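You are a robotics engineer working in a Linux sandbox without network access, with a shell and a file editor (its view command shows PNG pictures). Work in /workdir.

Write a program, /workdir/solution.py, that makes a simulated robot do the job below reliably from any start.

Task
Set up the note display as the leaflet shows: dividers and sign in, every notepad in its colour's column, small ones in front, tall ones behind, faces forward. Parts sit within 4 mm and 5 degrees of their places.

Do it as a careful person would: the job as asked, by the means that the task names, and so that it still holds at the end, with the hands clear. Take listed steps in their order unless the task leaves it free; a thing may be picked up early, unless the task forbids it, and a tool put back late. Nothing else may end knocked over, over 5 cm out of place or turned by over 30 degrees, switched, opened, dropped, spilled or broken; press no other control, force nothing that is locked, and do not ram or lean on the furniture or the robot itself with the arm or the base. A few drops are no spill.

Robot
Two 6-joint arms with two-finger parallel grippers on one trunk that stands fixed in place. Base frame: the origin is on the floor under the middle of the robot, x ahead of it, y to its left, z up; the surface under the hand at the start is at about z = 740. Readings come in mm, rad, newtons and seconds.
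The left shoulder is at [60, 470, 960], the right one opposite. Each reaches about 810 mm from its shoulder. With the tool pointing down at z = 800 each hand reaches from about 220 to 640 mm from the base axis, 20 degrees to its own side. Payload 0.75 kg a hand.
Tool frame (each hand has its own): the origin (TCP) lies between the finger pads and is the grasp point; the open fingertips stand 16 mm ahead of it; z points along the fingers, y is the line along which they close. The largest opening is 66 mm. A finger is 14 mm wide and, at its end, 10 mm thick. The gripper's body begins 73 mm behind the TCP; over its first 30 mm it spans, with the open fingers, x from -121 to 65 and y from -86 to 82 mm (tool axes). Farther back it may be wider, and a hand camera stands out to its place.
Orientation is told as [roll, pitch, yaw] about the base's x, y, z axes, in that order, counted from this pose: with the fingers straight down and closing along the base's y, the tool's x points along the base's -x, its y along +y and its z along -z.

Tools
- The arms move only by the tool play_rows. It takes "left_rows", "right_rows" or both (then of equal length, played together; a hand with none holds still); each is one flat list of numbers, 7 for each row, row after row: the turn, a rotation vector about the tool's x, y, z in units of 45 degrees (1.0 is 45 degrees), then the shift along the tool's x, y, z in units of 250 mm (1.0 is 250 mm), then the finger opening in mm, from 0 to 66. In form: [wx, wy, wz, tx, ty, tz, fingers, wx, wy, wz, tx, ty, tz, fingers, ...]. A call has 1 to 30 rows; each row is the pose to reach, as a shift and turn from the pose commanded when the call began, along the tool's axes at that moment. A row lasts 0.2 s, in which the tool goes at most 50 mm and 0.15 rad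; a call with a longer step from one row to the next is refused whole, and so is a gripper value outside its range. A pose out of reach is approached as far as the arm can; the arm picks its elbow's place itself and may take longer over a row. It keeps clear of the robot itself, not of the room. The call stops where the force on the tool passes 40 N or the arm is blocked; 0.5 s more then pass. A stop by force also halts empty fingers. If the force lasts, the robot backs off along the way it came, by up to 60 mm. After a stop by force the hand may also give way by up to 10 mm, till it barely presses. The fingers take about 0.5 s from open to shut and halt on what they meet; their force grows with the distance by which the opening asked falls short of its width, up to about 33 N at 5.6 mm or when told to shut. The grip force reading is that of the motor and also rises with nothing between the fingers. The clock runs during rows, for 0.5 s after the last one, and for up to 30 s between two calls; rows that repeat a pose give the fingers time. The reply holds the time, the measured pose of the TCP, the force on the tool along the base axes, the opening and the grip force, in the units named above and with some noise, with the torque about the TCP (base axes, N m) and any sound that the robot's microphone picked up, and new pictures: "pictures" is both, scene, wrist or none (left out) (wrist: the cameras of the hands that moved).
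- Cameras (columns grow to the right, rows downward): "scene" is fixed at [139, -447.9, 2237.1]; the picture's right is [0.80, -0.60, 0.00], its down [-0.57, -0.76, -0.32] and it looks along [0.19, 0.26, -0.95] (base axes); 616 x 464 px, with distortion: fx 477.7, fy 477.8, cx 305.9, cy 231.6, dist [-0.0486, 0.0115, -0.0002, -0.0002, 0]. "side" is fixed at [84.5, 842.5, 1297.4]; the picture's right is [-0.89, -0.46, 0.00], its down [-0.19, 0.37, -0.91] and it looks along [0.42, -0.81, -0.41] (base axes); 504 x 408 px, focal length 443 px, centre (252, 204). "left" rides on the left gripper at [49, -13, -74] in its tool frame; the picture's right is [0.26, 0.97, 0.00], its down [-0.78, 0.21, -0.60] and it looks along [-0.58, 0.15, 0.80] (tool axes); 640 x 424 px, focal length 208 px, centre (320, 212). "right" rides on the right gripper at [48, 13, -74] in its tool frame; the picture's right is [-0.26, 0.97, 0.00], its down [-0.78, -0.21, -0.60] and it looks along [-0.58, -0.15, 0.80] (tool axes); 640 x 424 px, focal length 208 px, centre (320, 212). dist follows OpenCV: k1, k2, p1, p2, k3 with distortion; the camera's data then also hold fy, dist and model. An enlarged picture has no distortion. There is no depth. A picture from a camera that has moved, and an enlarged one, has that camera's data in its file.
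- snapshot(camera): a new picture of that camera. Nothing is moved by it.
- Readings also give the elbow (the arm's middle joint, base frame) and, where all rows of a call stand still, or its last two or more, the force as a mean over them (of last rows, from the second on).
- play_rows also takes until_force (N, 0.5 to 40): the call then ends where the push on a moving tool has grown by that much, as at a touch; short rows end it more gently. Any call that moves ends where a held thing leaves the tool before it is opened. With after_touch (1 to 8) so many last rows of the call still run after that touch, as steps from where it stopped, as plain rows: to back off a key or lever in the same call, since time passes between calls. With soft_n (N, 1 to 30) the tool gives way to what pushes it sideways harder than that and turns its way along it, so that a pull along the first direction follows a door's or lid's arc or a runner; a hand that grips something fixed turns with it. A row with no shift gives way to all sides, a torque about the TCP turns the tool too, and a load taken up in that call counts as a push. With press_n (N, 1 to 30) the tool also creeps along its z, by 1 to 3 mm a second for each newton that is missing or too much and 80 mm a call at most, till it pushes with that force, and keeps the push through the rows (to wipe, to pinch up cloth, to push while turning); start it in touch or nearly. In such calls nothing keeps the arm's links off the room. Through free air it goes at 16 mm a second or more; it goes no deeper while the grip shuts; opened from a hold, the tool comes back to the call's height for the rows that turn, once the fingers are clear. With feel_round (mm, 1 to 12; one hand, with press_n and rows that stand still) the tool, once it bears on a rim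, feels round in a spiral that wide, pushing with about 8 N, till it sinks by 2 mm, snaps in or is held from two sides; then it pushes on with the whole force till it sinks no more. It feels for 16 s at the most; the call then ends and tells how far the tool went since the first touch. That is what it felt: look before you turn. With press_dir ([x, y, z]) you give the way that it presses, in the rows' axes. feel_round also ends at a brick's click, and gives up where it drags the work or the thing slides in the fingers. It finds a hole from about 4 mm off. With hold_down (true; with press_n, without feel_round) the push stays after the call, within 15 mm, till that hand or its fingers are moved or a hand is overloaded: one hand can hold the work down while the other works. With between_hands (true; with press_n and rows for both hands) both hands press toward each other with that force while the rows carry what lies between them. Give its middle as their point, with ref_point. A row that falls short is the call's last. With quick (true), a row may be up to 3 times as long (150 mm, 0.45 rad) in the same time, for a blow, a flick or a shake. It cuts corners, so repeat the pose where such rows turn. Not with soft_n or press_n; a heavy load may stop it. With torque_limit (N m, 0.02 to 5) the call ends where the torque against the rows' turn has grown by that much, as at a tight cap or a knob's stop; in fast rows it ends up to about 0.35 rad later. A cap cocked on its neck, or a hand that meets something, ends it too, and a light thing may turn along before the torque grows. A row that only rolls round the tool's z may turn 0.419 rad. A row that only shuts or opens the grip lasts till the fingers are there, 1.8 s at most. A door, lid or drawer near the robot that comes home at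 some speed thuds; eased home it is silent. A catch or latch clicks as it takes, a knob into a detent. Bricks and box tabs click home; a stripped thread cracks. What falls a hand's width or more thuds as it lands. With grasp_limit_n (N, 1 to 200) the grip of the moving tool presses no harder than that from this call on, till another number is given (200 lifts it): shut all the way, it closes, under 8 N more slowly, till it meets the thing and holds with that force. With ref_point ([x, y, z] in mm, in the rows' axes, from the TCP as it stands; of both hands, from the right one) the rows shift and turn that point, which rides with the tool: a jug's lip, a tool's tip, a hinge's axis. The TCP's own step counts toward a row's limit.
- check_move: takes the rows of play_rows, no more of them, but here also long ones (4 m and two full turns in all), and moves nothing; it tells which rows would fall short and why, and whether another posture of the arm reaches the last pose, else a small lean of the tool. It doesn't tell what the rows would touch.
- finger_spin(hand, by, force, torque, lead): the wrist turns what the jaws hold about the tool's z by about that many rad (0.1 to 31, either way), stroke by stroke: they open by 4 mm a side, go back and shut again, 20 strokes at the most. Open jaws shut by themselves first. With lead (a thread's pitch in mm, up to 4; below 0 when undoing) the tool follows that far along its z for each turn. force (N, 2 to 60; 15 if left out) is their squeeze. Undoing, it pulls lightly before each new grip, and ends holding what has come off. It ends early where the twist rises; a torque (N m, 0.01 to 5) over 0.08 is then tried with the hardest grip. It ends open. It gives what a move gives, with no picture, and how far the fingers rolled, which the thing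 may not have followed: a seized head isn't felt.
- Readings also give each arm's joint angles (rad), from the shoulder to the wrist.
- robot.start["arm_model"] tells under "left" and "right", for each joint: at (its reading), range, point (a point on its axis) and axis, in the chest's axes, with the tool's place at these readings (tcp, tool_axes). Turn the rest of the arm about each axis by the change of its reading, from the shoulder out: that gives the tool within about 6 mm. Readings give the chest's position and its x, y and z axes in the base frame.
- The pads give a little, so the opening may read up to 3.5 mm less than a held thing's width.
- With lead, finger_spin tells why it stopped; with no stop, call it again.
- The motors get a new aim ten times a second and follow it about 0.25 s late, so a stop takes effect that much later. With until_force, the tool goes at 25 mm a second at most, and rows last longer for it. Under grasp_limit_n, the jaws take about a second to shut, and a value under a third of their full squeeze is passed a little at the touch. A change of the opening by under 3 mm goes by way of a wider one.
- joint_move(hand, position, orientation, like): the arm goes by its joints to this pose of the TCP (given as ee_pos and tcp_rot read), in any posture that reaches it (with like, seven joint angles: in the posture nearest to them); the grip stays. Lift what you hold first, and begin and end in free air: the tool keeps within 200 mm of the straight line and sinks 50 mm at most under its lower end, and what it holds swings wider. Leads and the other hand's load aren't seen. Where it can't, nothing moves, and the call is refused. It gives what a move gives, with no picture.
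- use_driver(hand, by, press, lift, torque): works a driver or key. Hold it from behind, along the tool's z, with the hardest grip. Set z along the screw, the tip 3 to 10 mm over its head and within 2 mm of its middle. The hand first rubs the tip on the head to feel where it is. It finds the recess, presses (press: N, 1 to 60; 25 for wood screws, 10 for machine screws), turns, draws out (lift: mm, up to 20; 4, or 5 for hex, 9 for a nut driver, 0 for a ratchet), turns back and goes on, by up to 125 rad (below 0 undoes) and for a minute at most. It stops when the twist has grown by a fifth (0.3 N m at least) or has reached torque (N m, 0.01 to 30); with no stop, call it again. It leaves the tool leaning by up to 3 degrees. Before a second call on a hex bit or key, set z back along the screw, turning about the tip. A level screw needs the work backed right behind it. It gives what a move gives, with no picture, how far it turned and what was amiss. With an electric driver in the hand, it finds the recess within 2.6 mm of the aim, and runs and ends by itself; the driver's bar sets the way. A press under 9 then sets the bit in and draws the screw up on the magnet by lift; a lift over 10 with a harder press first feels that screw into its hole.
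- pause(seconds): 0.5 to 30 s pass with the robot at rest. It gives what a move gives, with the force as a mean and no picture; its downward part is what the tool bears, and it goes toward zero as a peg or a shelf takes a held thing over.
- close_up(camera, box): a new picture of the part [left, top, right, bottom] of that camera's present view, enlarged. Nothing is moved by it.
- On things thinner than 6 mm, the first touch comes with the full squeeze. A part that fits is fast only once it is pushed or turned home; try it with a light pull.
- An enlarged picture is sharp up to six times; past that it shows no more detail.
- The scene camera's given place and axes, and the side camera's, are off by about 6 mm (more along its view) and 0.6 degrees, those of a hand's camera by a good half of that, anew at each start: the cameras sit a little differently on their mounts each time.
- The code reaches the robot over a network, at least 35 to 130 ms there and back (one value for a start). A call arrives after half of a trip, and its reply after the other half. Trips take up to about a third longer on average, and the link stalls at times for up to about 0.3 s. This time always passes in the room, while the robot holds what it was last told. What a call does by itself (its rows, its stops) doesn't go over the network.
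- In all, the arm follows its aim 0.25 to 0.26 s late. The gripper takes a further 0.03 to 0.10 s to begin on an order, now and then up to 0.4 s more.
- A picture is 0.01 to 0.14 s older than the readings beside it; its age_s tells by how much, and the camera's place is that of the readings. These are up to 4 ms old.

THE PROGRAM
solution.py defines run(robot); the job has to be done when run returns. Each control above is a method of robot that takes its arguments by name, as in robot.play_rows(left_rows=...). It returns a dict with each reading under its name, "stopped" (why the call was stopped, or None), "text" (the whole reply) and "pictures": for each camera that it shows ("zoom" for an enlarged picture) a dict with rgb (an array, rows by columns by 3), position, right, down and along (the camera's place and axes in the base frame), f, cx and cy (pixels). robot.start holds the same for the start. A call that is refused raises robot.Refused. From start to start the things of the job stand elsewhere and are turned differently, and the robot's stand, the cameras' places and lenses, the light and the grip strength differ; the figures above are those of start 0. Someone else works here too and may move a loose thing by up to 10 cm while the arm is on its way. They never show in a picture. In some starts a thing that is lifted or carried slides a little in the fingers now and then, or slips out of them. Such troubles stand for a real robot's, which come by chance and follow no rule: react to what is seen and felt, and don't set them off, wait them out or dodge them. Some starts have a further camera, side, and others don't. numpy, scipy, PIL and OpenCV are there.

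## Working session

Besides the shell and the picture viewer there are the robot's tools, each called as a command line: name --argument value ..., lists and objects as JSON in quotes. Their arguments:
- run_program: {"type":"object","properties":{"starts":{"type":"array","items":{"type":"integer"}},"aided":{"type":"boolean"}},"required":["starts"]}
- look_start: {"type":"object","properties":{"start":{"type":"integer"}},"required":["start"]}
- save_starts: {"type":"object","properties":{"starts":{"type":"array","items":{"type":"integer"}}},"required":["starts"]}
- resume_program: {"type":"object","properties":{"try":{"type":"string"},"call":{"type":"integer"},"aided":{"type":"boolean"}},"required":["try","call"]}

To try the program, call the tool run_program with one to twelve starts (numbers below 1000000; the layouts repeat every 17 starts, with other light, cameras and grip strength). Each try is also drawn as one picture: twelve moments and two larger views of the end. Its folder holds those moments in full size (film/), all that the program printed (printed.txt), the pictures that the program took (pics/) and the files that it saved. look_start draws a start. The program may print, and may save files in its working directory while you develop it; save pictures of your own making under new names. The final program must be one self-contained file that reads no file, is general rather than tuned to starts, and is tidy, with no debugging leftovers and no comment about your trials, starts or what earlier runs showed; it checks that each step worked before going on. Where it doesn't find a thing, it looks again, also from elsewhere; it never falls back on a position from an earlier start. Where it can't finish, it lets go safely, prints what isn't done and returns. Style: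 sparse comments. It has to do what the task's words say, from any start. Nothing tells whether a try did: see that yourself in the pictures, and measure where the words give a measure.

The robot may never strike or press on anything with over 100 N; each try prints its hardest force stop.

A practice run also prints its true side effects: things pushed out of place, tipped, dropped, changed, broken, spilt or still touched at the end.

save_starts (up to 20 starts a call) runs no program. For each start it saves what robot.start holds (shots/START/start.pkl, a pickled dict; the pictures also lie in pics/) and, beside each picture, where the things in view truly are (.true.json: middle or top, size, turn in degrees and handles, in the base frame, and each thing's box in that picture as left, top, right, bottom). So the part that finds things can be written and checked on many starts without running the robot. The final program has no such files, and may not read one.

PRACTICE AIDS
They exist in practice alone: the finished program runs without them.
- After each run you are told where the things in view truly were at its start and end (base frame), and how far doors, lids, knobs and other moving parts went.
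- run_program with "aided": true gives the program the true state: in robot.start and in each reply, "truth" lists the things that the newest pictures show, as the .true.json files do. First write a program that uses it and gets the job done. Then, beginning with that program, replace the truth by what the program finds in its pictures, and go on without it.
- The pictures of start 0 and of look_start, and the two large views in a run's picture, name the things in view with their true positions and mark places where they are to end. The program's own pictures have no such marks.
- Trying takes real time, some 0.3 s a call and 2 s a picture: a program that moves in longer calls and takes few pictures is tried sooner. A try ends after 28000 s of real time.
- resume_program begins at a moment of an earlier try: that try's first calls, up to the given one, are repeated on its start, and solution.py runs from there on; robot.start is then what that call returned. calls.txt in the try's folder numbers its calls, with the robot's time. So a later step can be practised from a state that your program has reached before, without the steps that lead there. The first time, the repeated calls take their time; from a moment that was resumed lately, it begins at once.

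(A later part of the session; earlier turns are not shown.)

```bash
cd /workdir; ls; wc -l src/*; cat build.sh
```

```text
D.pkl
G.pkl
G2.pkl
__pycache__
arr.py
ba2.py
build.sh
chk.py
dev.py
dr.py
dr2.py
ev.sh
mont.py
pics
plt.py
rec006.pkl
rp.py
runs
shots
sim.py
sim2.py
sim3.py
solution.py
src
src_v1
src_v2
src_v3
src_v4
start0
tf.sh
tr.sh
v
vw.py
   178 src/a_geom.py
    73 src/b_model.py
    29 src/b_model_param.py
   131 src/c_search.py
   355 src/c_vision.py
   100 src/d_kin.py
   284 src/e_arm.py
   279 src/f_world.py
   361 src/g_plan.py
   413 src/h_job.py
    37 src/t_base.py
    64 src/t_drop.py
    12 src/t_exp.py
   205 src/t_scan.py
     6 src/t_short.py
    46 src/t_test1.py
    32 src/t_test2.py
    41 src/x_base.py
    60 src/y_dev.py
  2706 total
#!/bin/bash
# usage: build.sh file...   (dev build with traces)
cd /workdir; cat src/a_geom.py src/b_model.py src/c_vision.py src/c_search.py src/d_kin.py src/e_arm.py src/f_world.py "$@" src/y_dev.py > solution.py; python3 -m py_compile solution.py
```

```bash
cd /workdir; cat src/g_plan.py
```

```text
# ---------------------------------------------------------------- choosing the grasps

SCOOP = 35 * DEG


class Grasp:
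    """The tool's pose in a part's frame, and the part's thickness there."""

    def __init__(self, arm, T, thick, cost=0.):
        self.arm, self.T, self.thick, self.cost = arm, T, thick, cost
        self.opening, self.parting = min(66, thick + (14 if thick < 2 else 11)), thick + 8
        self.entry = self.exit = self.ending = None
        self.across, self.steps = abs(T[0, 1]) < .5, [(T, self.opening)]


def pinch(arm, tip, tilt, roll, thick, cost, lean=0.):
    """A grasp across the part's thickness; above 0 its tilt points the fingers along the part's y."""
    T = shift(*tip) @ turn(y=lean) @ turn(x=tilt) @ turn(z=roll) @ pose(DOWN) @ shift(z=-16)
    return Grasp(arm, T, thick, cost)


def header_pinch(arm, part, y, tilt, roll, cost, depth=18):
    (x0, z0), (x1, top) = HEADERS[part.kind]
    slope = (x1 - x0) / (top - z0)
    z = max(BLOCKS[part.kind] + 6 + 4 * abs(np.sin(tilt * DEG)), top - 8 - depth * np.cos(tilt * DEG))
    return pinch(arm, (x0 + slope * (z - z0), y, z), tilt, roll, .5, cost, slope / DEG)


def usual_grasps(arm, part):
    """Grasps from above and from the arm's own side."""
    side, found = arm.side, []
    if part.kind == 'divider':
        for tilt, (y, z) in itertools.product(range(15, 56, 5), ((8, 77), (-12, 63), (-30, 52))):
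            found.append(pinch(arm, (0, y, z), tilt, 90, 4.8, (8 - y) / 80))
    elif part.kind == 'sign':
        for tilt, y in itertools.product(range(10, 61, 10), (0, 25, 50)):
            found.append(pinch(arm, (0, -side * y, 60), side * tilt, side * 90, 4., 0))
    else:
        for tilt, y in itertools.product(range(0, 61, 10), (-10, 0, 10, 20)):
            found += [header_pinch(arm, part, -side * y, side * tilt, side * roll, .5 * (roll < 0))
                      for roll in ((90, -90) if tilt <= 20 else (90,))]
        for tilt, y in itertools.product(range(20, 61, 10), (8, 16, 22)):
            found.append(pinch(arm, (0, -side * y, BLOCKS[part.kind] - 17), side * tilt, side * 90, 9.3, .1))
    for grasp in found:
        grasp.cost += .5 * (np.arccos(-grasp.T[2, 2]) / (60 * DEG)) ** 2 + .4 * (grasp.T[1, 3] / (.7 * part.shape.hi[1])) ** 2
    return found


def odd_grasps(arm, part):
    """Grasps from all round."""
    plate, found = part.shape.solids[0], []
    middle, rims = plate.points.mean(0), plate.planes[np.abs(plate.planes[:, 0]) < .5]
    for tilt in range(0, 360, 20):
        across, way = turn(x=tilt)[:3, 1], -turn(x=tilt)[:3, 2]
        for offset in np.abs((plate.points - middle) @ across).max() * np.array([-.55, 0, .55]):
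            start, slope = middle + offset * across, rims[:, :3] @ way
            tip = start + way * (22 - ((rims[:, :3] @ start + rims[:, 3])[slope < -1e-6] / slope[slope < -1e-6]).min())
            if (rims[:, :3] @ tip + rims[:, 3]).max() < -8:
                cost = .8 + (norm(tip - middle) / 60) ** 2
                found += [pinch(arm, tip, tilt, roll, 2 * plate.points[:, 0].max() + .1, cost) for roll in (90, -90)]
    if part.kind in ROWS:
        found += [header_pinch(arm, part, y, tilt, roll, 1.2 + (18 - depth) / 15, depth)
                  for (y, depth), tilt, roll in itertools.product(((-20, 18), (0, 18), (20, 18), (-12, 3), (12, 3)), range(-60, 61, 20), (90, -90))]
    return found


def flat_grasps(arm, part):
    """For a part on its face or back: from above across a narrow place, and on the header for a finger to get under it."""
    up, spans, found = np.sign(part.world()[2, 0]), [], []
    if part.kind == 'small':
        spans = [((1.2, y, 26.3), 0, 51.7) for y in (-12, 12)]
    elif part.kind == 'divider':
        spans = [((-2.4 * up, -53.8, 24.8), 18.3, 55.5)]
    for (tip, tilt, width), lean, roll in itertools.product(spans, (0, -18, 18), (0, 180)):
        T = shift(*tip) @ turn(x=tilt) @ turn(z=lean) @ aimed(np.array([-up, 0, 0]), UP, (0, 0, 0)) @ turn(z=roll)
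        found.append(Grasp(arm, T @ shift(z=-16 - abs(lean) / 15), width, 1 + abs(lean) / 9))
    if part.kind in ROWS:
        (x0, z0), (x1, top) = HEADERS[part.kind]
        for tilt, roll in itertools.product(range(-90, 91, 30), (90, -90)):
            z = z0 + 7 if abs(tilt) == 90 else top - 13
            tip = x0 + (x1 - x0) * (z - z0) / (top - z0), -27 * np.sin(tilt * DEG), z
            found.append(pinch(arm, tip, tilt, roll, .5, .5 + abs(tilt) / 90, (x1 - x0) / (top - z0) / DEG))
    return found


def tight(room, wanted=9.):
    return np.inf if room < -2.5 else 6 * (max(0, wanted - room) / wanted) ** 2 + 8 * (room < 0)


class Planner:
    def __init__(self, world):
        self.world = world

    def obstacles(self, part):
        return [node for node in self.world.things() if node is not part] + self.world.room

    def cost(self, grasp, part, W, lift, opening):
        """How awkward it is to hold the part so at this pose and straight above it."""
        arm, T = grasp.arm, W @ grasp.T
        stretch = max(arm.joints.stretch(raised(T, h)) for h in (0, lift))
        if stretch > 605:
            return np.inf
        hand, table = arm.ghost(T, opening), self.world.room[:1]
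        if clearance(hand[1:], table, 0) < -1.5:
            return np.inf
        room = min(clearance(hand, [node for node in self.obstacles(part) if node not in table], 10),
                   clearance(hand[:1], table, 10) - 3, clearance(hand[:1], [Node(W, None, part.shape)], 10) + 6)
        return tight(room) + .5 * (max(0, stretch - 555) / 20) ** 2

    def strain(self, grasp, W, lift):
        """How near the arm comes to a straight elbow or wrist, at this pose of the part and straight above it."""
        postures = [grasp.arm.best_posture(raised(W @ grasp.T, h)) for h in (0, lift)]
        if any(q is None for q in postures) or postures[0][4] * postures[1][4] < 0 and abs(postures[0][3]) < 1.2:
            return np.inf
        return max(8 * max(0, 1 - abs(q[4]) / .35) ** 2 + 12 * max(0, 1 - (q[2] - .2) / .8) ** 2 for q in postures)

    def picking(self, grasp, part):
        """The cost of taking the part so where it is. Sets the ways in and out."""
        W, arm = part.world(), grasp.arm
        cost = self.cost(grasp, part, W, 50, grasp.opening)
        if np.isfinite(cost):
            cost += self.strain(grasp, W, 50)
        grasp.entry, grasp.exit = UP, 45 * UP
        if part.parent is part.rack:
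            return cost
        if grasp.across:
            grasp.steps = [(inv(W) @ raised(W @ grasp.T, h), grasp.opening) for h in (3, -1)]
        elif not np.isfinite(cost):
            cost, W = self.scooping(grasp, part)
        if not np.isfinite(cost):
            return cost
        T, opening = part.world() @ grasp.steps[0][0], grasp.steps[0][1]
        obstacles, back = self.obstacles(part), -T[:3, 2]
        ways = [way / norm(way) for way in (UP, back, UP + back, W[:3, 2], W[:3, 0] + UP, UP - W[:3, 0]) if way[2] > .1]
        rooms = [min(clearance(arm.ghost(shift(*way * d) @ T, opening), obstacles, 10) for d in (15, 32, 55))
                 if abs(way @ T[:3, 1]) < .1 and way @ back > .4 else -9 for way in ways]
        grasp.entry, cost = ways[np.argmax(rooms)], cost + tight(max(rooms)) / 2
        T, options = W @ grasp.T, []
        for way in ways:
            rooms = []
            while len(rooms) < 11 and (len(rooms) < 4 or rooms[-1] < 9):
                M = shift(*way * 11 * (len(rooms) + 1))
                rooms.append(clearance(arm.ghost(M @ T, grasp.thick) + [Node(M @ W, None, part.shape)], obstacles, 10))
            far = arm.joints.stretch(M @ T) > 605
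            options.append((max(0, -min(rooms)) + .3 * max(0, 5 - rooms[-1]) + 1 - way[2] + 5 * far, len(options), M[:3, 3]))
        grasp.exit = min(options)[2]
        return cost + min(options)[0]

    def scooping(self, grasp, part):
        """The cost of getting one finger under a lying part's edge and tilting it up, and the part's pose then."""
        W = part.world()
        T = W @ grasp.T
        pitch, lower = np.arcsin(-T[2, 2]), -np.sign(T[2, 1])
        if abs(T[2, 0]) > .45 or not -.4 < pitch < SCOOP:
            return np.inf, W
        way, ahead = T[:3, 2] * [1, 1, 0] / np.cos(pitch), cast(apply(T, (0, 0, -30)), T[None, :3, 2], [part])[0][0]
        edge, slope = apply(T, (0, lower * grasp.thick / 2, min(ahead, 46) - 30)), np.tan(SCOOP - .1)
        depth = min(46 - ahead, (edge[2] - TABLE - 1.5) / slope)
        if depth < 1:
            return np.inf, W
        points = apply(W, part.shape.probes)
        pivot = points[(points @ (way - 3 * UP)).argmax()]
        W = shift(*pivot) @ pose(rot(np.cross(UP, way) * (SCOOP - pitch))) @ shift(*-pivot) @ W
        R, tip = (W @ grasp.T)[:3, :3], edge + (depth + 3) * way - (1.5 + depth * slope) * UP
        under = pose(R, tip - R @ (0, lower * 34.7, 16))
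        before = shift(*-way * (depth + 12)) @ under
        steps = [(raised(before, 3), 66), (raised(before, -1), 66), (raised(under, -1), 66)] + [
            (blend(under, W @ grasp.T, s), 66 + s * (grasp.parting - 66)) for s in (.25, .5, .75, 1)]
        grasp.steps = [(inv(part.world()) @ M, opening) for M, opening in steps]
        cost = max(self.cost(grasp, part, M @ inv(grasp.T), 50, opening) for M, opening in ((before, 66), (under, 66), (W @ grasp.T, 10)))
        return cost + 2 + 12 / depth + self.strain(grasp, under @ inv(grasp.T), 70) if np.isfinite(cost) else cost, W

    def sliding(self, part):
        """For a lying part: a grasp that presses on it, and its way to where it can be taken."""
        world, W = self.world, part.world()
        up, middle = np.sign(W[2, 0]), apply(W, part.centre)
        flat = aimed(up * np.cross(UP, W[:3, 1]), W[:3, 1] * [1, 1, 0], np.r_[middle[:2], TABLE + part.half]) @ shift(*-part.centre)
        presses = [Grasp(arm, shift(*part.centre + (up * part.half, 0, 0)) @ turn(x=roll) @ turn(z=lean) @ aimed(np.array([-up, 0, 0]), UP, (0, 0, 0))
                         @ shift(z=-16 - abs(lean) / 15), 25., abs(lean) / 12)
                   for arm, roll, lean in itertools.product(world.arms, range(0, 360, 30), (0, -25, 25))]
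        presses = [g for g in presses if self.cost(g, part, W, 50, g.opening) + self.strain(g, W, 50) < 12]
        others, best = [node for node in self.obstacles(part) if node is not world.room[0]], (np.inf, None, None)
        moves = [(far / 40 + abs(yaw) / 45, far * turn(z=heading)[:3, 0], yaw) for far in (0, 25, 50, 90, 140)
                 for heading in range(0, 360 if far else 1, 45) for yaw in (0, -30, 30, -60, 60, -90, 90, -130, 130)]
        for effort, by, yaw in sorted(moves, key=lambda m: m[0])[1:]:
            if effort + 6 >= best[0]:
                break
            way = [shift(*middle + s * by) @ turn(z=yaw * s * s) @ shift(*-middle) @ flat for s in np.linspace(0, 1, 9)]
            rooms = np.array([clearance([Node(M, None, part.shape)], others, 6) for M in way])
            if rooms[-1] < 6 or (np.diff(rooms)[rooms[1:] < 2] < -.3).any() or (middle + by)[0] < world.display.T[0, 3] - 195:
                continue
            part.T = way[-1]
            cost = effort + min(g.cost + self.picking(g, part) for arm in world.arms for g in flat_grasps(arm, part))
            part.T = W
            for press in presses:
                if cost + press.cost < best[0]:
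                    extra = max(self.cost(press, part, M, 50, press.opening) + self.strain(press, M, 50) for M in way[::4])
                    best = min(best, (cost + press.cost + extra / 2, press, way), key=lambda b: b[0])
        trace('SLIDING', part, best[0], *([deg(inv(best[2][0]) @ best[2][-1]), best[1].arm.hand] if best[1] else []))  # dev
        return best[1:]

    def putting(self, grasp, part):
        """The least cost of letting go at the part's place. Sets the part's pose for it, in the place's frame."""
        options, lift = [], MOUTHS[part.kind][0] + 10
        most = {'tall': 2, 'square': 3.5, 'small': 4.5}.get(part.kind, 0)
        for height, lean, cost in ((1.5, 0, 0), (4, 0, .4), (2.5, .55, .6), (7, 0, 1.2), (4, 1, 1.6), (7, .55, 1.8), (7, 1, 2.4)):
            if not options or min(options)[0] > cost:
                E = shift(z=height) @ turn(y=-lean * most)
                options.append((cost + self.cost(grasp, part, part.goal.world() @ E, lift, grasp.parting), len(options), E))
        cost, i, grasp.ending = min(options)
        return cost + self.strain(grasp, part.goal.world() @ grasp.ending, lift) if np.isfinite(cost) else cost

    def meeting(self, part, give, take):
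        """The cost of passing the part on between these grasps, and its pose for that."""
        a, b = give.arm.ghost(give.T, give.opening + 6), take.arm.ghost(take.T, take.opening + 6)
        cost = tight(clearance(a, b, 24) - 6, 18.)
        if not np.isfinite(cost):
            return cost, None
        left, right = (g.T[:3, 2] for g in sorted((give, take), key=lambda g: g.arm.side))
        level, options = inv(aimed(-left - right, right - left, (0, 0, 0))), []
        if norm(rotvec(level)) < 21 * DEG:
            level = np.eye(4)
        for x, y, z, roll, pitch in itertools.product((-135, -100), (-60, -20, 20), (245, 285), (0, -20, 20), (0, -30, 30)):
            W = (shift(self.world.display.T[0, 3] + x, y, TABLE + z) @ turn(x=roll) @ turn(y=pitch) @ level
                 @ shift(*-(give.T + take.T)[:3, 3] / 2))
            stretch = max(g.arm.joints.stretch(W @ g.T) for g in (give, take))
            extra = (max(0, stretch - 520) / 30) ** 2 + .3 * (z > 245) + .1 * (x < -100) + .7 * bool(roll) + .7 * bool(pitch)
            options.append((extra, len(options), W))
        best = np.inf, None
        for extra, i, W in sorted(options)[:40:1 if level[2, 2] > .999 else 2]:
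            if cost + extra >= best[0]:
                break
            extra += sum(max(self.strain(g, W @ g.T @ shift(z=z) @ inv(g.T), 0) for z in (0, -55)) for g in (give, take))
            bodies = [Node(W, None, part.shape)] + [n for g in (give, take) for n in g.arm.ghost(W @ g.T, g.opening)]
            if cost + extra < best[0] and clearance(bodies, self.obstacles(part)) > 20:
                best = cost + extra, W
        return best

    def chain(self, part, grasps, held):
        """The cheapest run of grasps from picking to putting. The costs are only worked out where they may matter."""
        own = np.array([g.cost for g in grasps])
        first, last, known = np.where(np.arange(len(own)) > 0, np.inf, 0) if held else own.copy(), 0 * own, {}
        ways, tips, sides = (np.array(v) for v in zip(*((g.T[:3, 2], apply(g.T, (0, 0, 8)), g.arm.side) for g in grasps)))
        angle = np.arccos(np.clip(ways @ ways.T, -1, 1)) / DEG
        links = np.where((sides[:, None] != sides) & (np.abs(angle - 105) < 56) & (norm(tips[:, None] - tips, axis=2) > 20),
                         3 + own + (np.maximum(0, np.abs(angle - 100) - 25) / 25) ** 2, np.inf)
        last[[g.across or apply(g.T, (0, 0, -60))[2] < .75 * part.shape.hi[2] for g in grasps]] = np.inf
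        last[(np.abs(tips + 8 * ways) > part.shape.hi - 4)[:, 1:].any(1)] = np.inf
        links[:, [g.across for g in grasps]] = np.inf
        for _ in range(3000):
            to_go = [last]
            for _ in range(3):
                to_go.append((links + to_go[-1]).min(1))
            passes, i = divmod((first + to_go).argmin(), len(own))
            total, run = first[i] + to_go[passes][i], [i]
            if total > 40:
                break
            for k in reversed(range(passes)):
                run.append((links[run[-1]] + to_go[k]).argmin())
            if not held and ('pick', i) not in known:
                first[i] += known.setdefault(('pick', i), self.picking(grasps[i], part))
            elif ('put', run[-1]) not in known:
                last[run[-1]] += known.setdefault(('put', run[-1]), self.putting(grasps[run[-1]], part))
            else:
                new = next(((a, b) for a, b in zip(run, run[1:]) if ('pass', a, b) not in known), None)
                if new is None:
                    return total, [grasps[k] for k in run], [known['pass', a, b][1] for a, b in zip(run, run[1:])]
                links[new] += known.setdefault(('pass', *new), self.meeting(part, *(grasps[k] for k in new)))[0]
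        return np.inf, None, None

    def plan(self, part):
        """The grasps to take the part through, from the present one if it is held, and its poses for passing it on."""
        held = [Grasp(arm, inv(part.T), arm.opening + .3) for arm in self.world.arms if arm.held is part]
        grasps, best = held + [g for arm in self.world.arms for g in usual_grasps(arm, part)], (np.inf,)
        if part.parent is not None:
            best = self.chain(part, grasps, held)
        if best[0] > 13:
            kinds = [odd_grasps] + [flat_grasps] * part.lying()
            grasps += [g for kind in kinds for arm in self.world.arms for g in kind(arm, part)]
            best = min(best, self.chain(part, grasps, held), key=lambda b: b[0])
        if not np.isfinite(best[0]):
            return None, None
        trace('PLAN', part, best[0], *[describe(g) for g in best[1]], deg(best[1][-1].ending)[[1, 5]], *[W[:3, 3] for W in best[2]])  # dev
        return best[1:]

    def post(self, arm, target, normal, busy):
        """A pose from which this hand's camera sees a face at the target well, clear of the busy bodies."""
        options, obstacles = [], self.obstacles(None) + busy
        for heading, dip, distance in itertools.product(range(5, 66, 15), range(25, 56, 10), (240, 290, 340, 400)):
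            frame = turn(z=heading * arm.side) @ turn(y=dip)
            T = shift(*target) @ frame @ shift(-distance) @ turn(y=14 - 90) @ pose(DOWN) @ shift(-48, 0, 74)
            cost = 4 * (1 - abs(frame[:3, 0] @ normal)) ** 2 + distance / 300 + (max(0, arm.joints.stretch(T) - 540) / 30) ** 2
            options.append((cost + norm(gap(arm.tool.T, T) * WEIGHTS) / 2000, len(options), T))
        best = np.inf, None
        for cost, i, T in sorted(options):
            if cost >= best[0]:
                break
            q = arm.best_posture(T)
            if q is not None:
                cost += tight(clearance(arm.ghost_at(q), obstacles, 60) - 20, 40.) + 3 * max(0, 1 - q[4] / .35)
                best = min(best, (cost, T), key=lambda o: o[0])
        trace('  post', arm.hand, best[0], target, best[1][:3, 3] if best[1] is not None else None)  # dev
        if best[1] is None:
            raise Trouble('no place found to watch from')
        return best[1]

    def route(self, arm, T):
        """Postures that take the hand, with what it holds, through free air to this pose."""
        goal = arm.best_posture(T)
        if goal is None:
            goal = arm.joints.limited(arm.posture(T))
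            if norm(gap(arm.true_pose(goal), T) * WEIGHTS) > 15:
                raise Trouble('the place is out of reach')
        obstacles = self.obstacles(arm.held) + self.world.other(arm).bodies
        ends = [(q, clearance(arm.ghost_at(q), obstacles)) for q in (arm.q, goal)]

        def spare(q):
            wanted = min(22, *(room - 2 + 50 * np.abs(q - end).max() for end, room in ends))
            return clearance(arm.ghost_at(q), obstacles) - wanted

        def weakest(stops, bound):
            """The least room to spare on the way through these postures, with the leg and the posture that have it."""
            worst = np.inf, 0, stops[0]
            for leg, (a, b) in enumerate(zip(stops, stops[1:])):
                steps = np.linspace(a, b, int(np.abs(b - a).max() / .035) + 3)
                for q in steps[np.argsort(np.arange(len(steps)) % 4, kind='stable')]:
                    worst = min(worst, (spare(q), leg, q), key=lambda w: w[0])
                    if worst[0] <= bound:
                        return worst
            return worst

        def lifted(q, height):
            T = raised(arm.true_pose(q), height)
            out = apply(T, arm.joints.wrist) - arm.joints.shoulder
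            return arm.joints.limited(arm.posture(shift(*(-out[:2] * max(0, norm(out) - 585) / norm(out[:2]) * 1.1)) @ T, q))

        def choose(options, best):
            for stops in options:
                if best[0] < 0:
                    best = max(best, (*weakest(stops, best[0]), stops), key=lambda b: b[0])
            return best

        best = choose(([arm.q] + [lifted(q, h) for q, h in ((arm.q, up), (goal, down)) if h] + [goal]
                       for up, down in ((0, 0), (0, 40), (40, 40), (90, 40), (40, 90), (100, 100), (150, 100), (100, 150))), (-np.inf,))
        first = best[0]  # dev
        for repair in range(8):
            least, leg, q, stops = best
            if least >= 0:
                break
            ways = [UP, UP + [-1, 0, 0], [-1, 0, 0], UP + [0, 1, 0], UP + [0, -1, 0], [0, 1, 0], [0, -1, 0], UP + [1, 0, 0]]
            vias = (arm.joints.displaced(q, np.multiply(way, far)) for far in (15, 35, 70, 120, 180) for way in ways)
            legs = choose(([stops[leg], via, stops[leg + 1]] for via in vias if spare(via) >= 0), (least + .5, 0, q, None))[3]
            if legs is None:
                break
            best = choose([stops[:leg] + legs + stops[leg + 2:]], (-np.inf,))
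        trace('  route', arm.hand, first, repair, best[0], len(best[3]), np.array([e[1] for e in ends]))  # dev
        if best[0] < -4 and clearance(arm.ghost_at(best[2]), obstacles) < 8:
            raise Trouble('no free way found')
        return arm.swing(*best[3][1:])
```

```bash
cd /workdir; cat src/h_job.py
```

```text
# ---------------------------------------------------------------- the job

TRIES = 8


def around(part, low=None, high=None, margin=14):
    lo, hi = part.shape.lo, part.shape.hi
    zs = lo[2] - margin if low is None else low, hi[2] + margin / 2 if high is None else high
    return lambda: apply(part.world(), corners((-margin, margin), (lo[1] - margin, hi[1] + margin), zs))


def rims(part, grasp):
    """For each rim that the part meets on its way down: its height, the part's offset there, the y of the point that
    meets it, and that point's tolerances in mm and degrees. The sign goes in with one corner first."""
    first, last = MOUTHS[part.kind]
    if part.kind in ROWS:
        return [(first, shift(-3.5), 0, (2, 1, 3), .8), (last, shift(.3), 0, (.7, 1.2, 2.5), .7)]
    if part.kind == 'divider':
        return [(rim, shift(y=x), y, within, (.7, .7, .3)) for rim, x, y, within in (
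            (first, -3, 50, (1.5, .3, 2.5)), (58.8, -3, 10, (1.5, .5, 3)), (38.9, -3, -30, (1.5, .5, 3)), (last, 0, -60, (.6, .5, 3)))]
    k = np.sign(grasp.T[1, 3] - .1 * grasp.arm.side)
    y = k * part.shape.hi[1]
    near, far = (shift(y=corner + by * k) @ turn(x=-3 * k) @ shift(y=-corner) for corner, by in ((y, -1.5), (-y, .4)))
    return [(first, near, y, (.35, 1.2, 2.5), (.7, .9, .5)), (first, far, -y, (.5, .7, 2.5), (.7, .9, .5))]


class Job:
    def __init__(self, robot):
        self.world = World(robot)
        self.planner = Planner(self.world)

    def travel(self, arm, T):
        arm.retreat = None
        if not arm.travel(self.planner.route(arm, T)) and (arm.stopped or not arm.travel(self.planner.route(arm, T))):
            raise Trouble('the arm was stopped on its way')
        trace('  arrived', arm.hand, deg(inv(T) @ arm.tool.T), arm.q)  # dev

    def rest(self, arm):
        T = shift(270, -270 * arm.side, 1060) @ turn(x=25 * arm.side) @ turn(z=70 * arm.side) @ pose(DOWN)
        if norm(gap(arm.tool.T, T)[3:]) > 30:
            self.travel(arm, T)

    def park(self):
        for arm in self.world.arms:
            arm.grip = 66.
            self.travel(arm, self.world.park_pose(arm))

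    def make_way(self, arm, *poses):
        """Sends the other hand away if it is near these poses."""
        other = self.world.other(arm)
        if other.held is None and min(norm(gap(other.tool.T, T)[3:]) for T in poses) < 380:
            self.rest(other)

    def watch(self, arm, target, normal, busy):
        arm.grip = 66.
        self.travel(arm, self.planner.post(arm, target, normal, busy))
        if not any(self.world.look([arm]).good for _ in range(2)):
            raise Trouble('the display is not in sight')

    def look_at_held(self, arms, low=None, high=None, moved=False):
        """Finds how the part lies in the first hand. That hand sees it edge on, so only a second one tells it all."""
        part = arms[0].held
        before, close = part.T, around(part, low, high)
        grip, axis = apply(inv(before), (0, 0, 6)), before[1, :3]
        if len(arms) == 1:
            if self.world.look(arms, part, spread((.3, .7, .7), (.4, .3, 1), grip), close).share([part]) < .6:
                part.T = before
            return
        usual = spread((2, 1.2, 1), (.5, 2, 2), grip) if moved else spread((1, .7, .7), (.4, 1, 1), grip)
        swung = [before @ shift(*grip) @ turn(*axis * angle) @ shift(*-grip) for angle in range(-96, 97, 12)]
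        for doubt, region, starts, enough in ((usual, close, [before], .66), (spread((5, 1.5, 1.5), (.7, 7, 8), grip), close, [before], .66),
                                              (spread((5, 2, 2), (1, 7, 8), grip), around(part, margin=45), swung, .5)):
            part.T = before
            fit = self.world.look(arms, part, doubt, region, starts)
            if fit.good and fit.share([part], arms[1].camera) > enough:
                return
        part.T = before
        raise Lost(f'the {part} is not seen in the hand')

    def check_grasp(self, grasp, part):
        change = untwist(part.T @ grasp.T)
        trace('INHAND', grasp.arm.force, deg(inv(grasp.T) @ inv(part.T)))  # dev
        if norm(change[:3]) > 5 * DEG or norm(change[3:]) > 6:
            raise Trouble(f'the {part} has slid in the fingers')

    def close_in(self, arms, part, steps, back, doubt):
        """Brings the fingers from a little way off to the first of these poses on the part, and then through the others."""
        arm = arms[0]

        def goal(distance=0):
            return shift(*back * distance) @ part.world() @ steps[0][0]

        arm.grip = steps[0][1]
        self.travel(arm, goal(55))
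        arm.retreat = arm.tool.T
        for _ in range(3):
            before = inv(arm.tool.T) @ goal()
            fit = self.world.look(arms, part, doubt, around(part))
            if not fit.good or fit.share([part], arm.camera) < .42:
                raise Trouble(f'the {part} is not where it was')
            change = gap(before, inv(arm.tool.T) @ goal())
            arm.line(goal(36))
            if norm(change[3:]) < 3 and norm(change[:3]) < 2 * DEG:
                break
        across = np.abs(goal()[:3, 1]) ** 2
        arm.settle(goal(36), (0, 0, 16), 3 - 1.5 * across, 1.5, 2)
        arm.line(goal(2), step=12)
        arm.settle(goal(), (0, 0, 10), 1.4 - .6 * across, .8, 4)
        for T, arm.grip in steps[1:]:
            if not arm.line(part.world() @ T, step=5, touching=True):
                raise Trouble(f'the hand was stopped at the {part}')
            trace('  step', arm.opening, deg(inv(part.world() @ T) @ arm.tool.T), np.array(arm.robot.pause(seconds=.5)[arm.hand + '_ft_force']), overlay('step', arm.view(), arm.fingers, arm.fingers))  # dev

    def seize(self, part, grasp, T):
        """Shuts the fingers, which are meant to have this pose on the part as it stands."""
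        arm = grasp.arm
        if not arm.shut_on(grasp.thick):
            trace('MISSED', part, arm.opening, arm.force, deg(inv(part.world() @ T) @ arm.tool.T))  # dev
            raise Trouble(f'the fingers did not shut on the {part} as they should')
        trace('CLOSED', part, arm.opening, arm.force, deg(inv(part.world() @ T) @ arm.tool.T))  # dev
        off = untwist(inv(part.world() @ T) @ arm.tool.T) * [0, 1, 0, 1, 0, 1]
        part.parent, part.T, arm.held = arm.tool, inv(grasp.T @ twist(off)), part

    def pick(self, part, grasp):
        """Takes the part and draws it straight out of its slot, or away from what it leans on."""
        arm, racked = grasp.arm, part.parent is part.rack
        self.make_way(arm, part.world() @ grasp.T, arm.tool.T)
        doubt = spread((.3, 1.5, .7), (1, .7, .3)) if racked else spread(1, 1, part.shape.hi[2] / 2 * UP)
        self.close_in([arm], part, grasp.steps, grasp.entry, doubt)
        self.seize(part, grasp, grasp.steps[-1][0])
        arm.retreat = shift(*grasp.exit) @ arm.tool.T
        within = (.7, 1.2, 5) if part.kind in ROWS else (1.2, .7, 5)
        for height in (11, 24, 45) if racked else ():
            def goal():
                return raised(part.rack.T @ part.home, height) @ inv(part.T)

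            arm.line(goal(), step=4)
            if height == 11:
                self.look_at_held([arm])
            if height < 45:
                arm.settle(goal(), part.T[:3, 3], within, 1., 3, touching=height < 20)
        if not racked:
            arm.line(arm.retreat, step=5, touching=True)
        self.look_at_held([arm])

    def slide(self, part):
        """Presses on a lying part and slides it to where it can be taken."""
        press, way = self.planner.sliding(part)
        if press is None:
            part.tries = TRIES
            raise Trouble(f'the {part} lies where the fingers cannot take it')
        arm, W = press.arm, part.world()
        self.make_way(arm, W, arm.tool.T)
        steps = [(inv(W) @ raised(M @ press.T, h), press.opening) for M, h in [(W, 4), (W, -4)] + [(M, -4) for M in way[2::2]]]
        self.close_in([arm], part, steps, UP, spread(1, 1, part.middle))
        part.T, arm.retreat = way[-1], raised(arm.tool.T, 60)
        arm.withdraw()
        arm.squeeze(66)
        fit = self.world.look([arm], part, spread((6, 1, 1), (1, 7, 7), part.centre), around(part, margin=30), [W] + way[1:])
        trace('SLID', fit.share([part]), deg(inv(way[-1]) @ part.T), truth_error(part))  # dev
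        if fit.share([part]) < .55:
            raise Trouble(f'the {part} did not slide as it should')

    def pass_on(self, part, give, take, spot):
        giver, taker = give.arm, take.arm
        self.make_way(giver, spot @ give.T)
        self.travel(giver, spot @ inv(part.T))
        self.watch(taker, apply(spot, (0, 0, part.shape.hi[2] / 2)), spot[:3, 0], giver.ghost_at(giver.q))
        self.look_at_held([giver, taker], moved=True)
        self.check_grasp(give, part)
        self.close_in([taker, giver], part, [(take.T, take.opening)], -(part.world() @ take.T)[:3, 2],
                      spread((.3, .7, .7), (.5, .4, .7), give.T[:3, 3]))
        self.seize(part, take, take.T)
        giver.held, giver.retreat, taker.retreat = None, giver.tool.T @ shift(z=-75), None
        giver.squeeze(give.opening + 6)
        giver.withdraw(15)

    def put(self, part, grasp):
        """Lowers the part past one rim after the other, looking before each, and lets it go."""
        arm, E, (first, last) = grasp.arm, grasp.ending, MOUTHS[part.kind]
        arms, G = [arm, self.world.other(arm)], part.goal.world()
        stages = rims(part, grasp)

        def goal(height, offset=np.eye(4)):
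            return G @ shift(z=height - E[2, 3]) @ offset @ E @ inv(part.T)

        def height(y=0):
            return apply(inv(G) @ part.world(), (0, y, 0))[2]

        def descend(to, offset, y, within, degrees):
            arm.nudge(goal(to, offset), apply(part.T, (0, y, 0)), within, degrees, touching=True)
            trace('  DOWN', to, height(y), deg(inv(G) @ part.world()))  # dev
            return height(y) < to + 3.5

        self.make_way(arm, goal(0), arm.tool.T)
        self.travel(arm, shift(-2) @ goal(first + 24, stages[0][1]))
        arm.retreat = arm.tool.T
        self.watch(arms[1], raised(G, first)[:3, 3], G[:3, 0], arm.ghost_at(arm.q) + arm.ghost_at(arm.posture(goal(0))))
        self.look_at_held(arms, -40, moved=True)
        self.check_grasp(grasp, part)
        for k, (rim, offset, y, within, degrees) in enumerate(stages):
            for attempt in range(6):
                if height(y) > rim + 9:
                    arm.line(shift(-2.8 * (part.kind in ROWS and k > 0)) @ goal(rim + 5, offset), step=8, touching=k > 0)
                arm.settle(goal(rim + 4, offset), apply(part.T, (0, y, 0)), within, degrees, 2, touching=k > 0)
                self.look_at_held(arms, -25, 45)
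                arm.settle(goal(rim + 4, offset), apply(part.T, (0, y, 0)), within, degrees, 4, touching=k > 0)
                if descend(rim - 7, offset, y, within, degrees):
                    break
                self.look_at_held(arms, -25, 45, moved=True)
                trace('BLOCKED', part.kind, k, rim, height(y), deg(inv(G) @ part.world()))  # dev
                if height(y) > rim - 3:
                    descend(rim - 7, offset, y, within, degrees)
                    if height(y) < rim - 3:
                        self.look_at_held(arms, -25, 45, moved=True)
                        trace('SLID IN', height(y))  # dev
                if height(y) < rim - 3:
                    break
                arm.line(goal(rim + 5, offset), step=8, touching=True)
            else:
                raise Trouble(f'the {part} does not go in')
        for attempt in range(3):
            descend(E[2, 3], np.eye(4), 0, (1, 1, 2), .7)
            self.look_at_held(arms, 0, moved=attempt > 0)
            if height() < min(E[2, 3] + 5, last - 3):
                break
        else:
            raise Trouble(f'the {part} does not go in')
        trace('RELEASE', deg(inv(G) @ part.world()))  # dev
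        arm.held, arm.retreat = None, raised(arm.tool.T, 45)
        part.parent, part.T = part.goal, np.eye(4)
        arm.squeeze(grasp.parting)
        arm.withdraw(12)
        fit = self.world.look(arms, part, spread((1, 3, 1), (1.5, 1.5, 3)), around(part, 0))
        trace('PLACED', part, fit.share([part]), deg(part.T))  # dev
        if fit.share([part]) < .55 or not part.seated():
            raise Trouble(f'the {part} does not stand right')

    def carry(self, part):
        grasps, spots = self.planner.plan(part)
        if grasps is None and part.lying():
            self.slide(part)
            grasps, spots = self.planner.plan(part)
        if grasps and grasps[0].arm.held is None:
            self.pick(part, grasps[0])
            if len(grasps[0].steps) > 1:
                if not self.show(grasps[0].arm):
                    raise Trouble(f'the {part} slipped out of the fingers')
                grasps, spots = self.planner.plan(part)
        if grasps is None:
            raise Trouble(f'no grasp found for the {part}')
        for give, take, spot in zip(grasps, grasps[1:], spots):
            self.pass_on(part, give, take, spot)
        self.put(part, grasps[-1])

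    def show(self, arm):
        """Holds a part up for the other hand to see, and tells whether it is still there."""
        part, other = arm.held, self.world.other(arm)
        tilt = (55, 25, 40)[part.tries % 3] * arm.side
        T = shift(self.world.display.T[0, 3] - 110, -30 * arm.side, 1060) @ turn(x=tilt) @ turn(z=90 * arm.side) @ pose(DOWN)
        self.make_way(arm, T, arm.tool.T)
        self.travel(arm, T)
        self.watch(other, apply(part.world(), part.middle), part.world()[:3, 0], arm.ghost_at(arm.q))
        try:
            self.look_at_held([arm, other], moved=True)
        except Lost:
            if arm.opening > 2 or arm.force > 1.15 * arm.empty_force:
                raise
            arm.held = None
        return arm.held is part

    def survey_place(self, point, stuffs):
        """Clues from up to four sides of a place, by the hands' cameras."""
        world, clues = self.world, []
        for arm in sorted(world.arms, key=lambda a: -norm(a.joints.shoulder - point)):
            self.make_way(arm, shift(*point), arm.tool.T)
            for normal in ((1, 0, -.6), (0, arm.side, -.6)):
                try:
                    self.watch(arm, point, normal / norm(normal), world.other(arm).bodies)
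                except Trouble:
                    continue
                clues += [Clues(view, world.bodies() + world.room, stuffs)
                          for view in world.still_view(arm, point + corners((-90, 90), (-90, 90), (-30, 90)))]
        return clues

    def seek(self, part, last):
        """Finds a part that isn't where it should be: in the patches of its colours on the table, or in one of its slots."""
        world, outline = self.world, Outline(part)
        part.missing |= any(part.parent is arm.tool for arm in world.arms)
        self.park()
        if part.parent is part.rack:
            world.follow_rack(part.rack)
        part.missing, part.parent, part.T = True, None, last
        overview = [Clues(view, world.bodies() + world.room, outline.stuffs, before)
                    for view, before in zip(world.table_views(), world.first_clues)]
        places = [spot for clue in overview for spot in clue.spots()] + [
            (2000 if norm(gap(T, last)[3:]) < 120 else 300, apply(T, part.middle)) for T in part.slots()] + [(400, np.r_[last[:2, 3], TABLE])]
        tried, best = [], (.85, None, [])
        trace('SEEK', part, last[:3, 3], [(round(a), p.round().tolist()) for a, p in sorted(places, key=lambda place: -place[0])[:6]])  # dev
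        for area, point in sorted(places, key=lambda place: -place[0]):
            if len(tried) < 5 and best[0] < 1.1 and all(norm(point - other) > 60 for other in tried):
                tried.append(point)
                clues = self.survey_place(point, outline.stuffs)
                world.review([clue.view for clue in clues], [p for p in world.parts if not p.missing and p.near(shift(*point), 360, 200)])
                clues += [clue for clue in overview if clue.view.inside(clue.view.pixel(point), 30)]
                if clues:
                    best = max(best, (world.locate(outline, clues, point, last), part.T), key=lambda b: b[0])
        if best[1] is None:
            raise Trouble(f'the {part} was not found')
        part.missing, part.T = False, best[1]
        part.lodge()
        trace('FOUND', part, best[0], 'rack' if part.parent is part.rack else 'goal' if part.parent is part.goal else 'astray', deg(part.world()), truth_error(part))  # dev

    def recover(self, part):
        """Frees the hands, and finds out where the part is."""
        for arm in sorted(self.world.arms, key=lambda a: a.held is part):
            arm.withdraw()
        last = part.world()
        if not any(arm.held is part and self.show(arm) for arm in self.world.arms):
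            self.seek(part, last)
        part.doubtful = False

    def lay_down(self, arm):
        """Sets what the hand holds on a free patch of the table."""
        part, options = arm.held, []
        for x, y, tilt in itertools.product((-165, -130), range(-160, 161, 40), (0, 25, 50, -25)):
            T = shift(*self.world.display.T[:2, 3] + (x, y), 0) @ turn(x=tilt * arm.side) @ turn(z=90 * arm.side) @ pose(DOWN)
            T = raised(T, TABLE + 2 - apply(T @ part.T, part.shape.probes)[:, 2].min())
            room = min(clearance(arm.ghost(T, 20), self.planner.obstacles(part)),
                       clearance([Node(T @ part.T, None, part.shape)], self.world.things()[:1] + self.world.racks))
            options.append((room - 100 * (arm.best_posture(T) is None), len(options), T))
        T = max(options)[2]
        self.make_way(arm, T, arm.tool.T)
        self.travel(arm, raised(T, 50))
        arm.line(T, step=8, touching=True)
        part.attach(None)
        arm.held, arm.retreat = None, raised(T, 60)
        arm.withdraw()

    def do(self, part):
        """Works on one part till it is seated or has had all its tries."""
        while part.tries < TRIES and not part.seated():
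            part.tries += 1
            try:
                if part.doubtful:
                    self.recover(part)
                if not part.seated():
                    self.carry(part)
            except Trouble as trouble:
                part.doubtful, part.trouble = True, trouble
                trace('TROUBLE', trouble, [(a.force, a.opening) for a in self.world.arms], part.world()[:3, 3], 'call', TRUTH['n'])  # dev
        self.free_hands()
        trace('clock', self.world.robot.pause(seconds=.5)['clock'], 'cpu', time.process_time(), 'call', TRUTH['n'])  # dev

    def free_hands(self):
        for arm in sorted(self.world.arms, key=lambda a: a.held is not None):
            arm.least_force = -np.inf
            arm.withdraw()
            if arm.held:
                self.lay_down(arm)

    def view_display(self, arm, point):
        D = self.world.display.T
        self.make_way(arm, D)
        self.watch(arm, apply(D, point), D[:3, 0], self.world.other(arm).bodies)

    def check(self):
        """Looks the display over with both hands."""
        world, views = self.world, []
        for arm in world.arms:
            self.view_display(arm, (0, -70 * arm.side, 190))
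            views += world.still_view(arm, apply(world.display.T, corners((-60, 80), (20 * arm.side, -180 * arm.side), (30, 240))))
        trace('CHECK', [overlay('check', v, world.things(), world.things()) for v in views])  # dev
        world.review(views, [part for part in world.parts if part.seated()])

    def run(self):
        world, readings = self.world, []
        world.survey()
        for arm in world.arms:
            world.calibrate(arm)
        for arm in world.arms:
            self.view_display(arm, (-76, -40 * arm.side, 17))
            readings.append(world.read_labels(arm))
            self.rest(arm)
        order = world.assign(max(readings, key=lambda r: r[1])[0])

        def due():
            return next((part for part in order if part.tries < TRIES and not part.seated()), None)

        try:
            while due():
                self.do(due())
                if not due():
                    self.check()
        finally:
            for arm in world.arms:
                self.rest(arm)


def run(robot):
    robot = Spy(robot)  # dev
    job = Job(robot)
    try:
        job.run()
    except (Trouble, robot.Refused) as trouble:
        print('Stopped:', trouble)
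        trace('STOPPED', trouble)  # dev
    for part in job.world.parts:
        if not part.seated():
            print(f'Not done: the {part} ({part.trouble})')
    dump()  # dev
```

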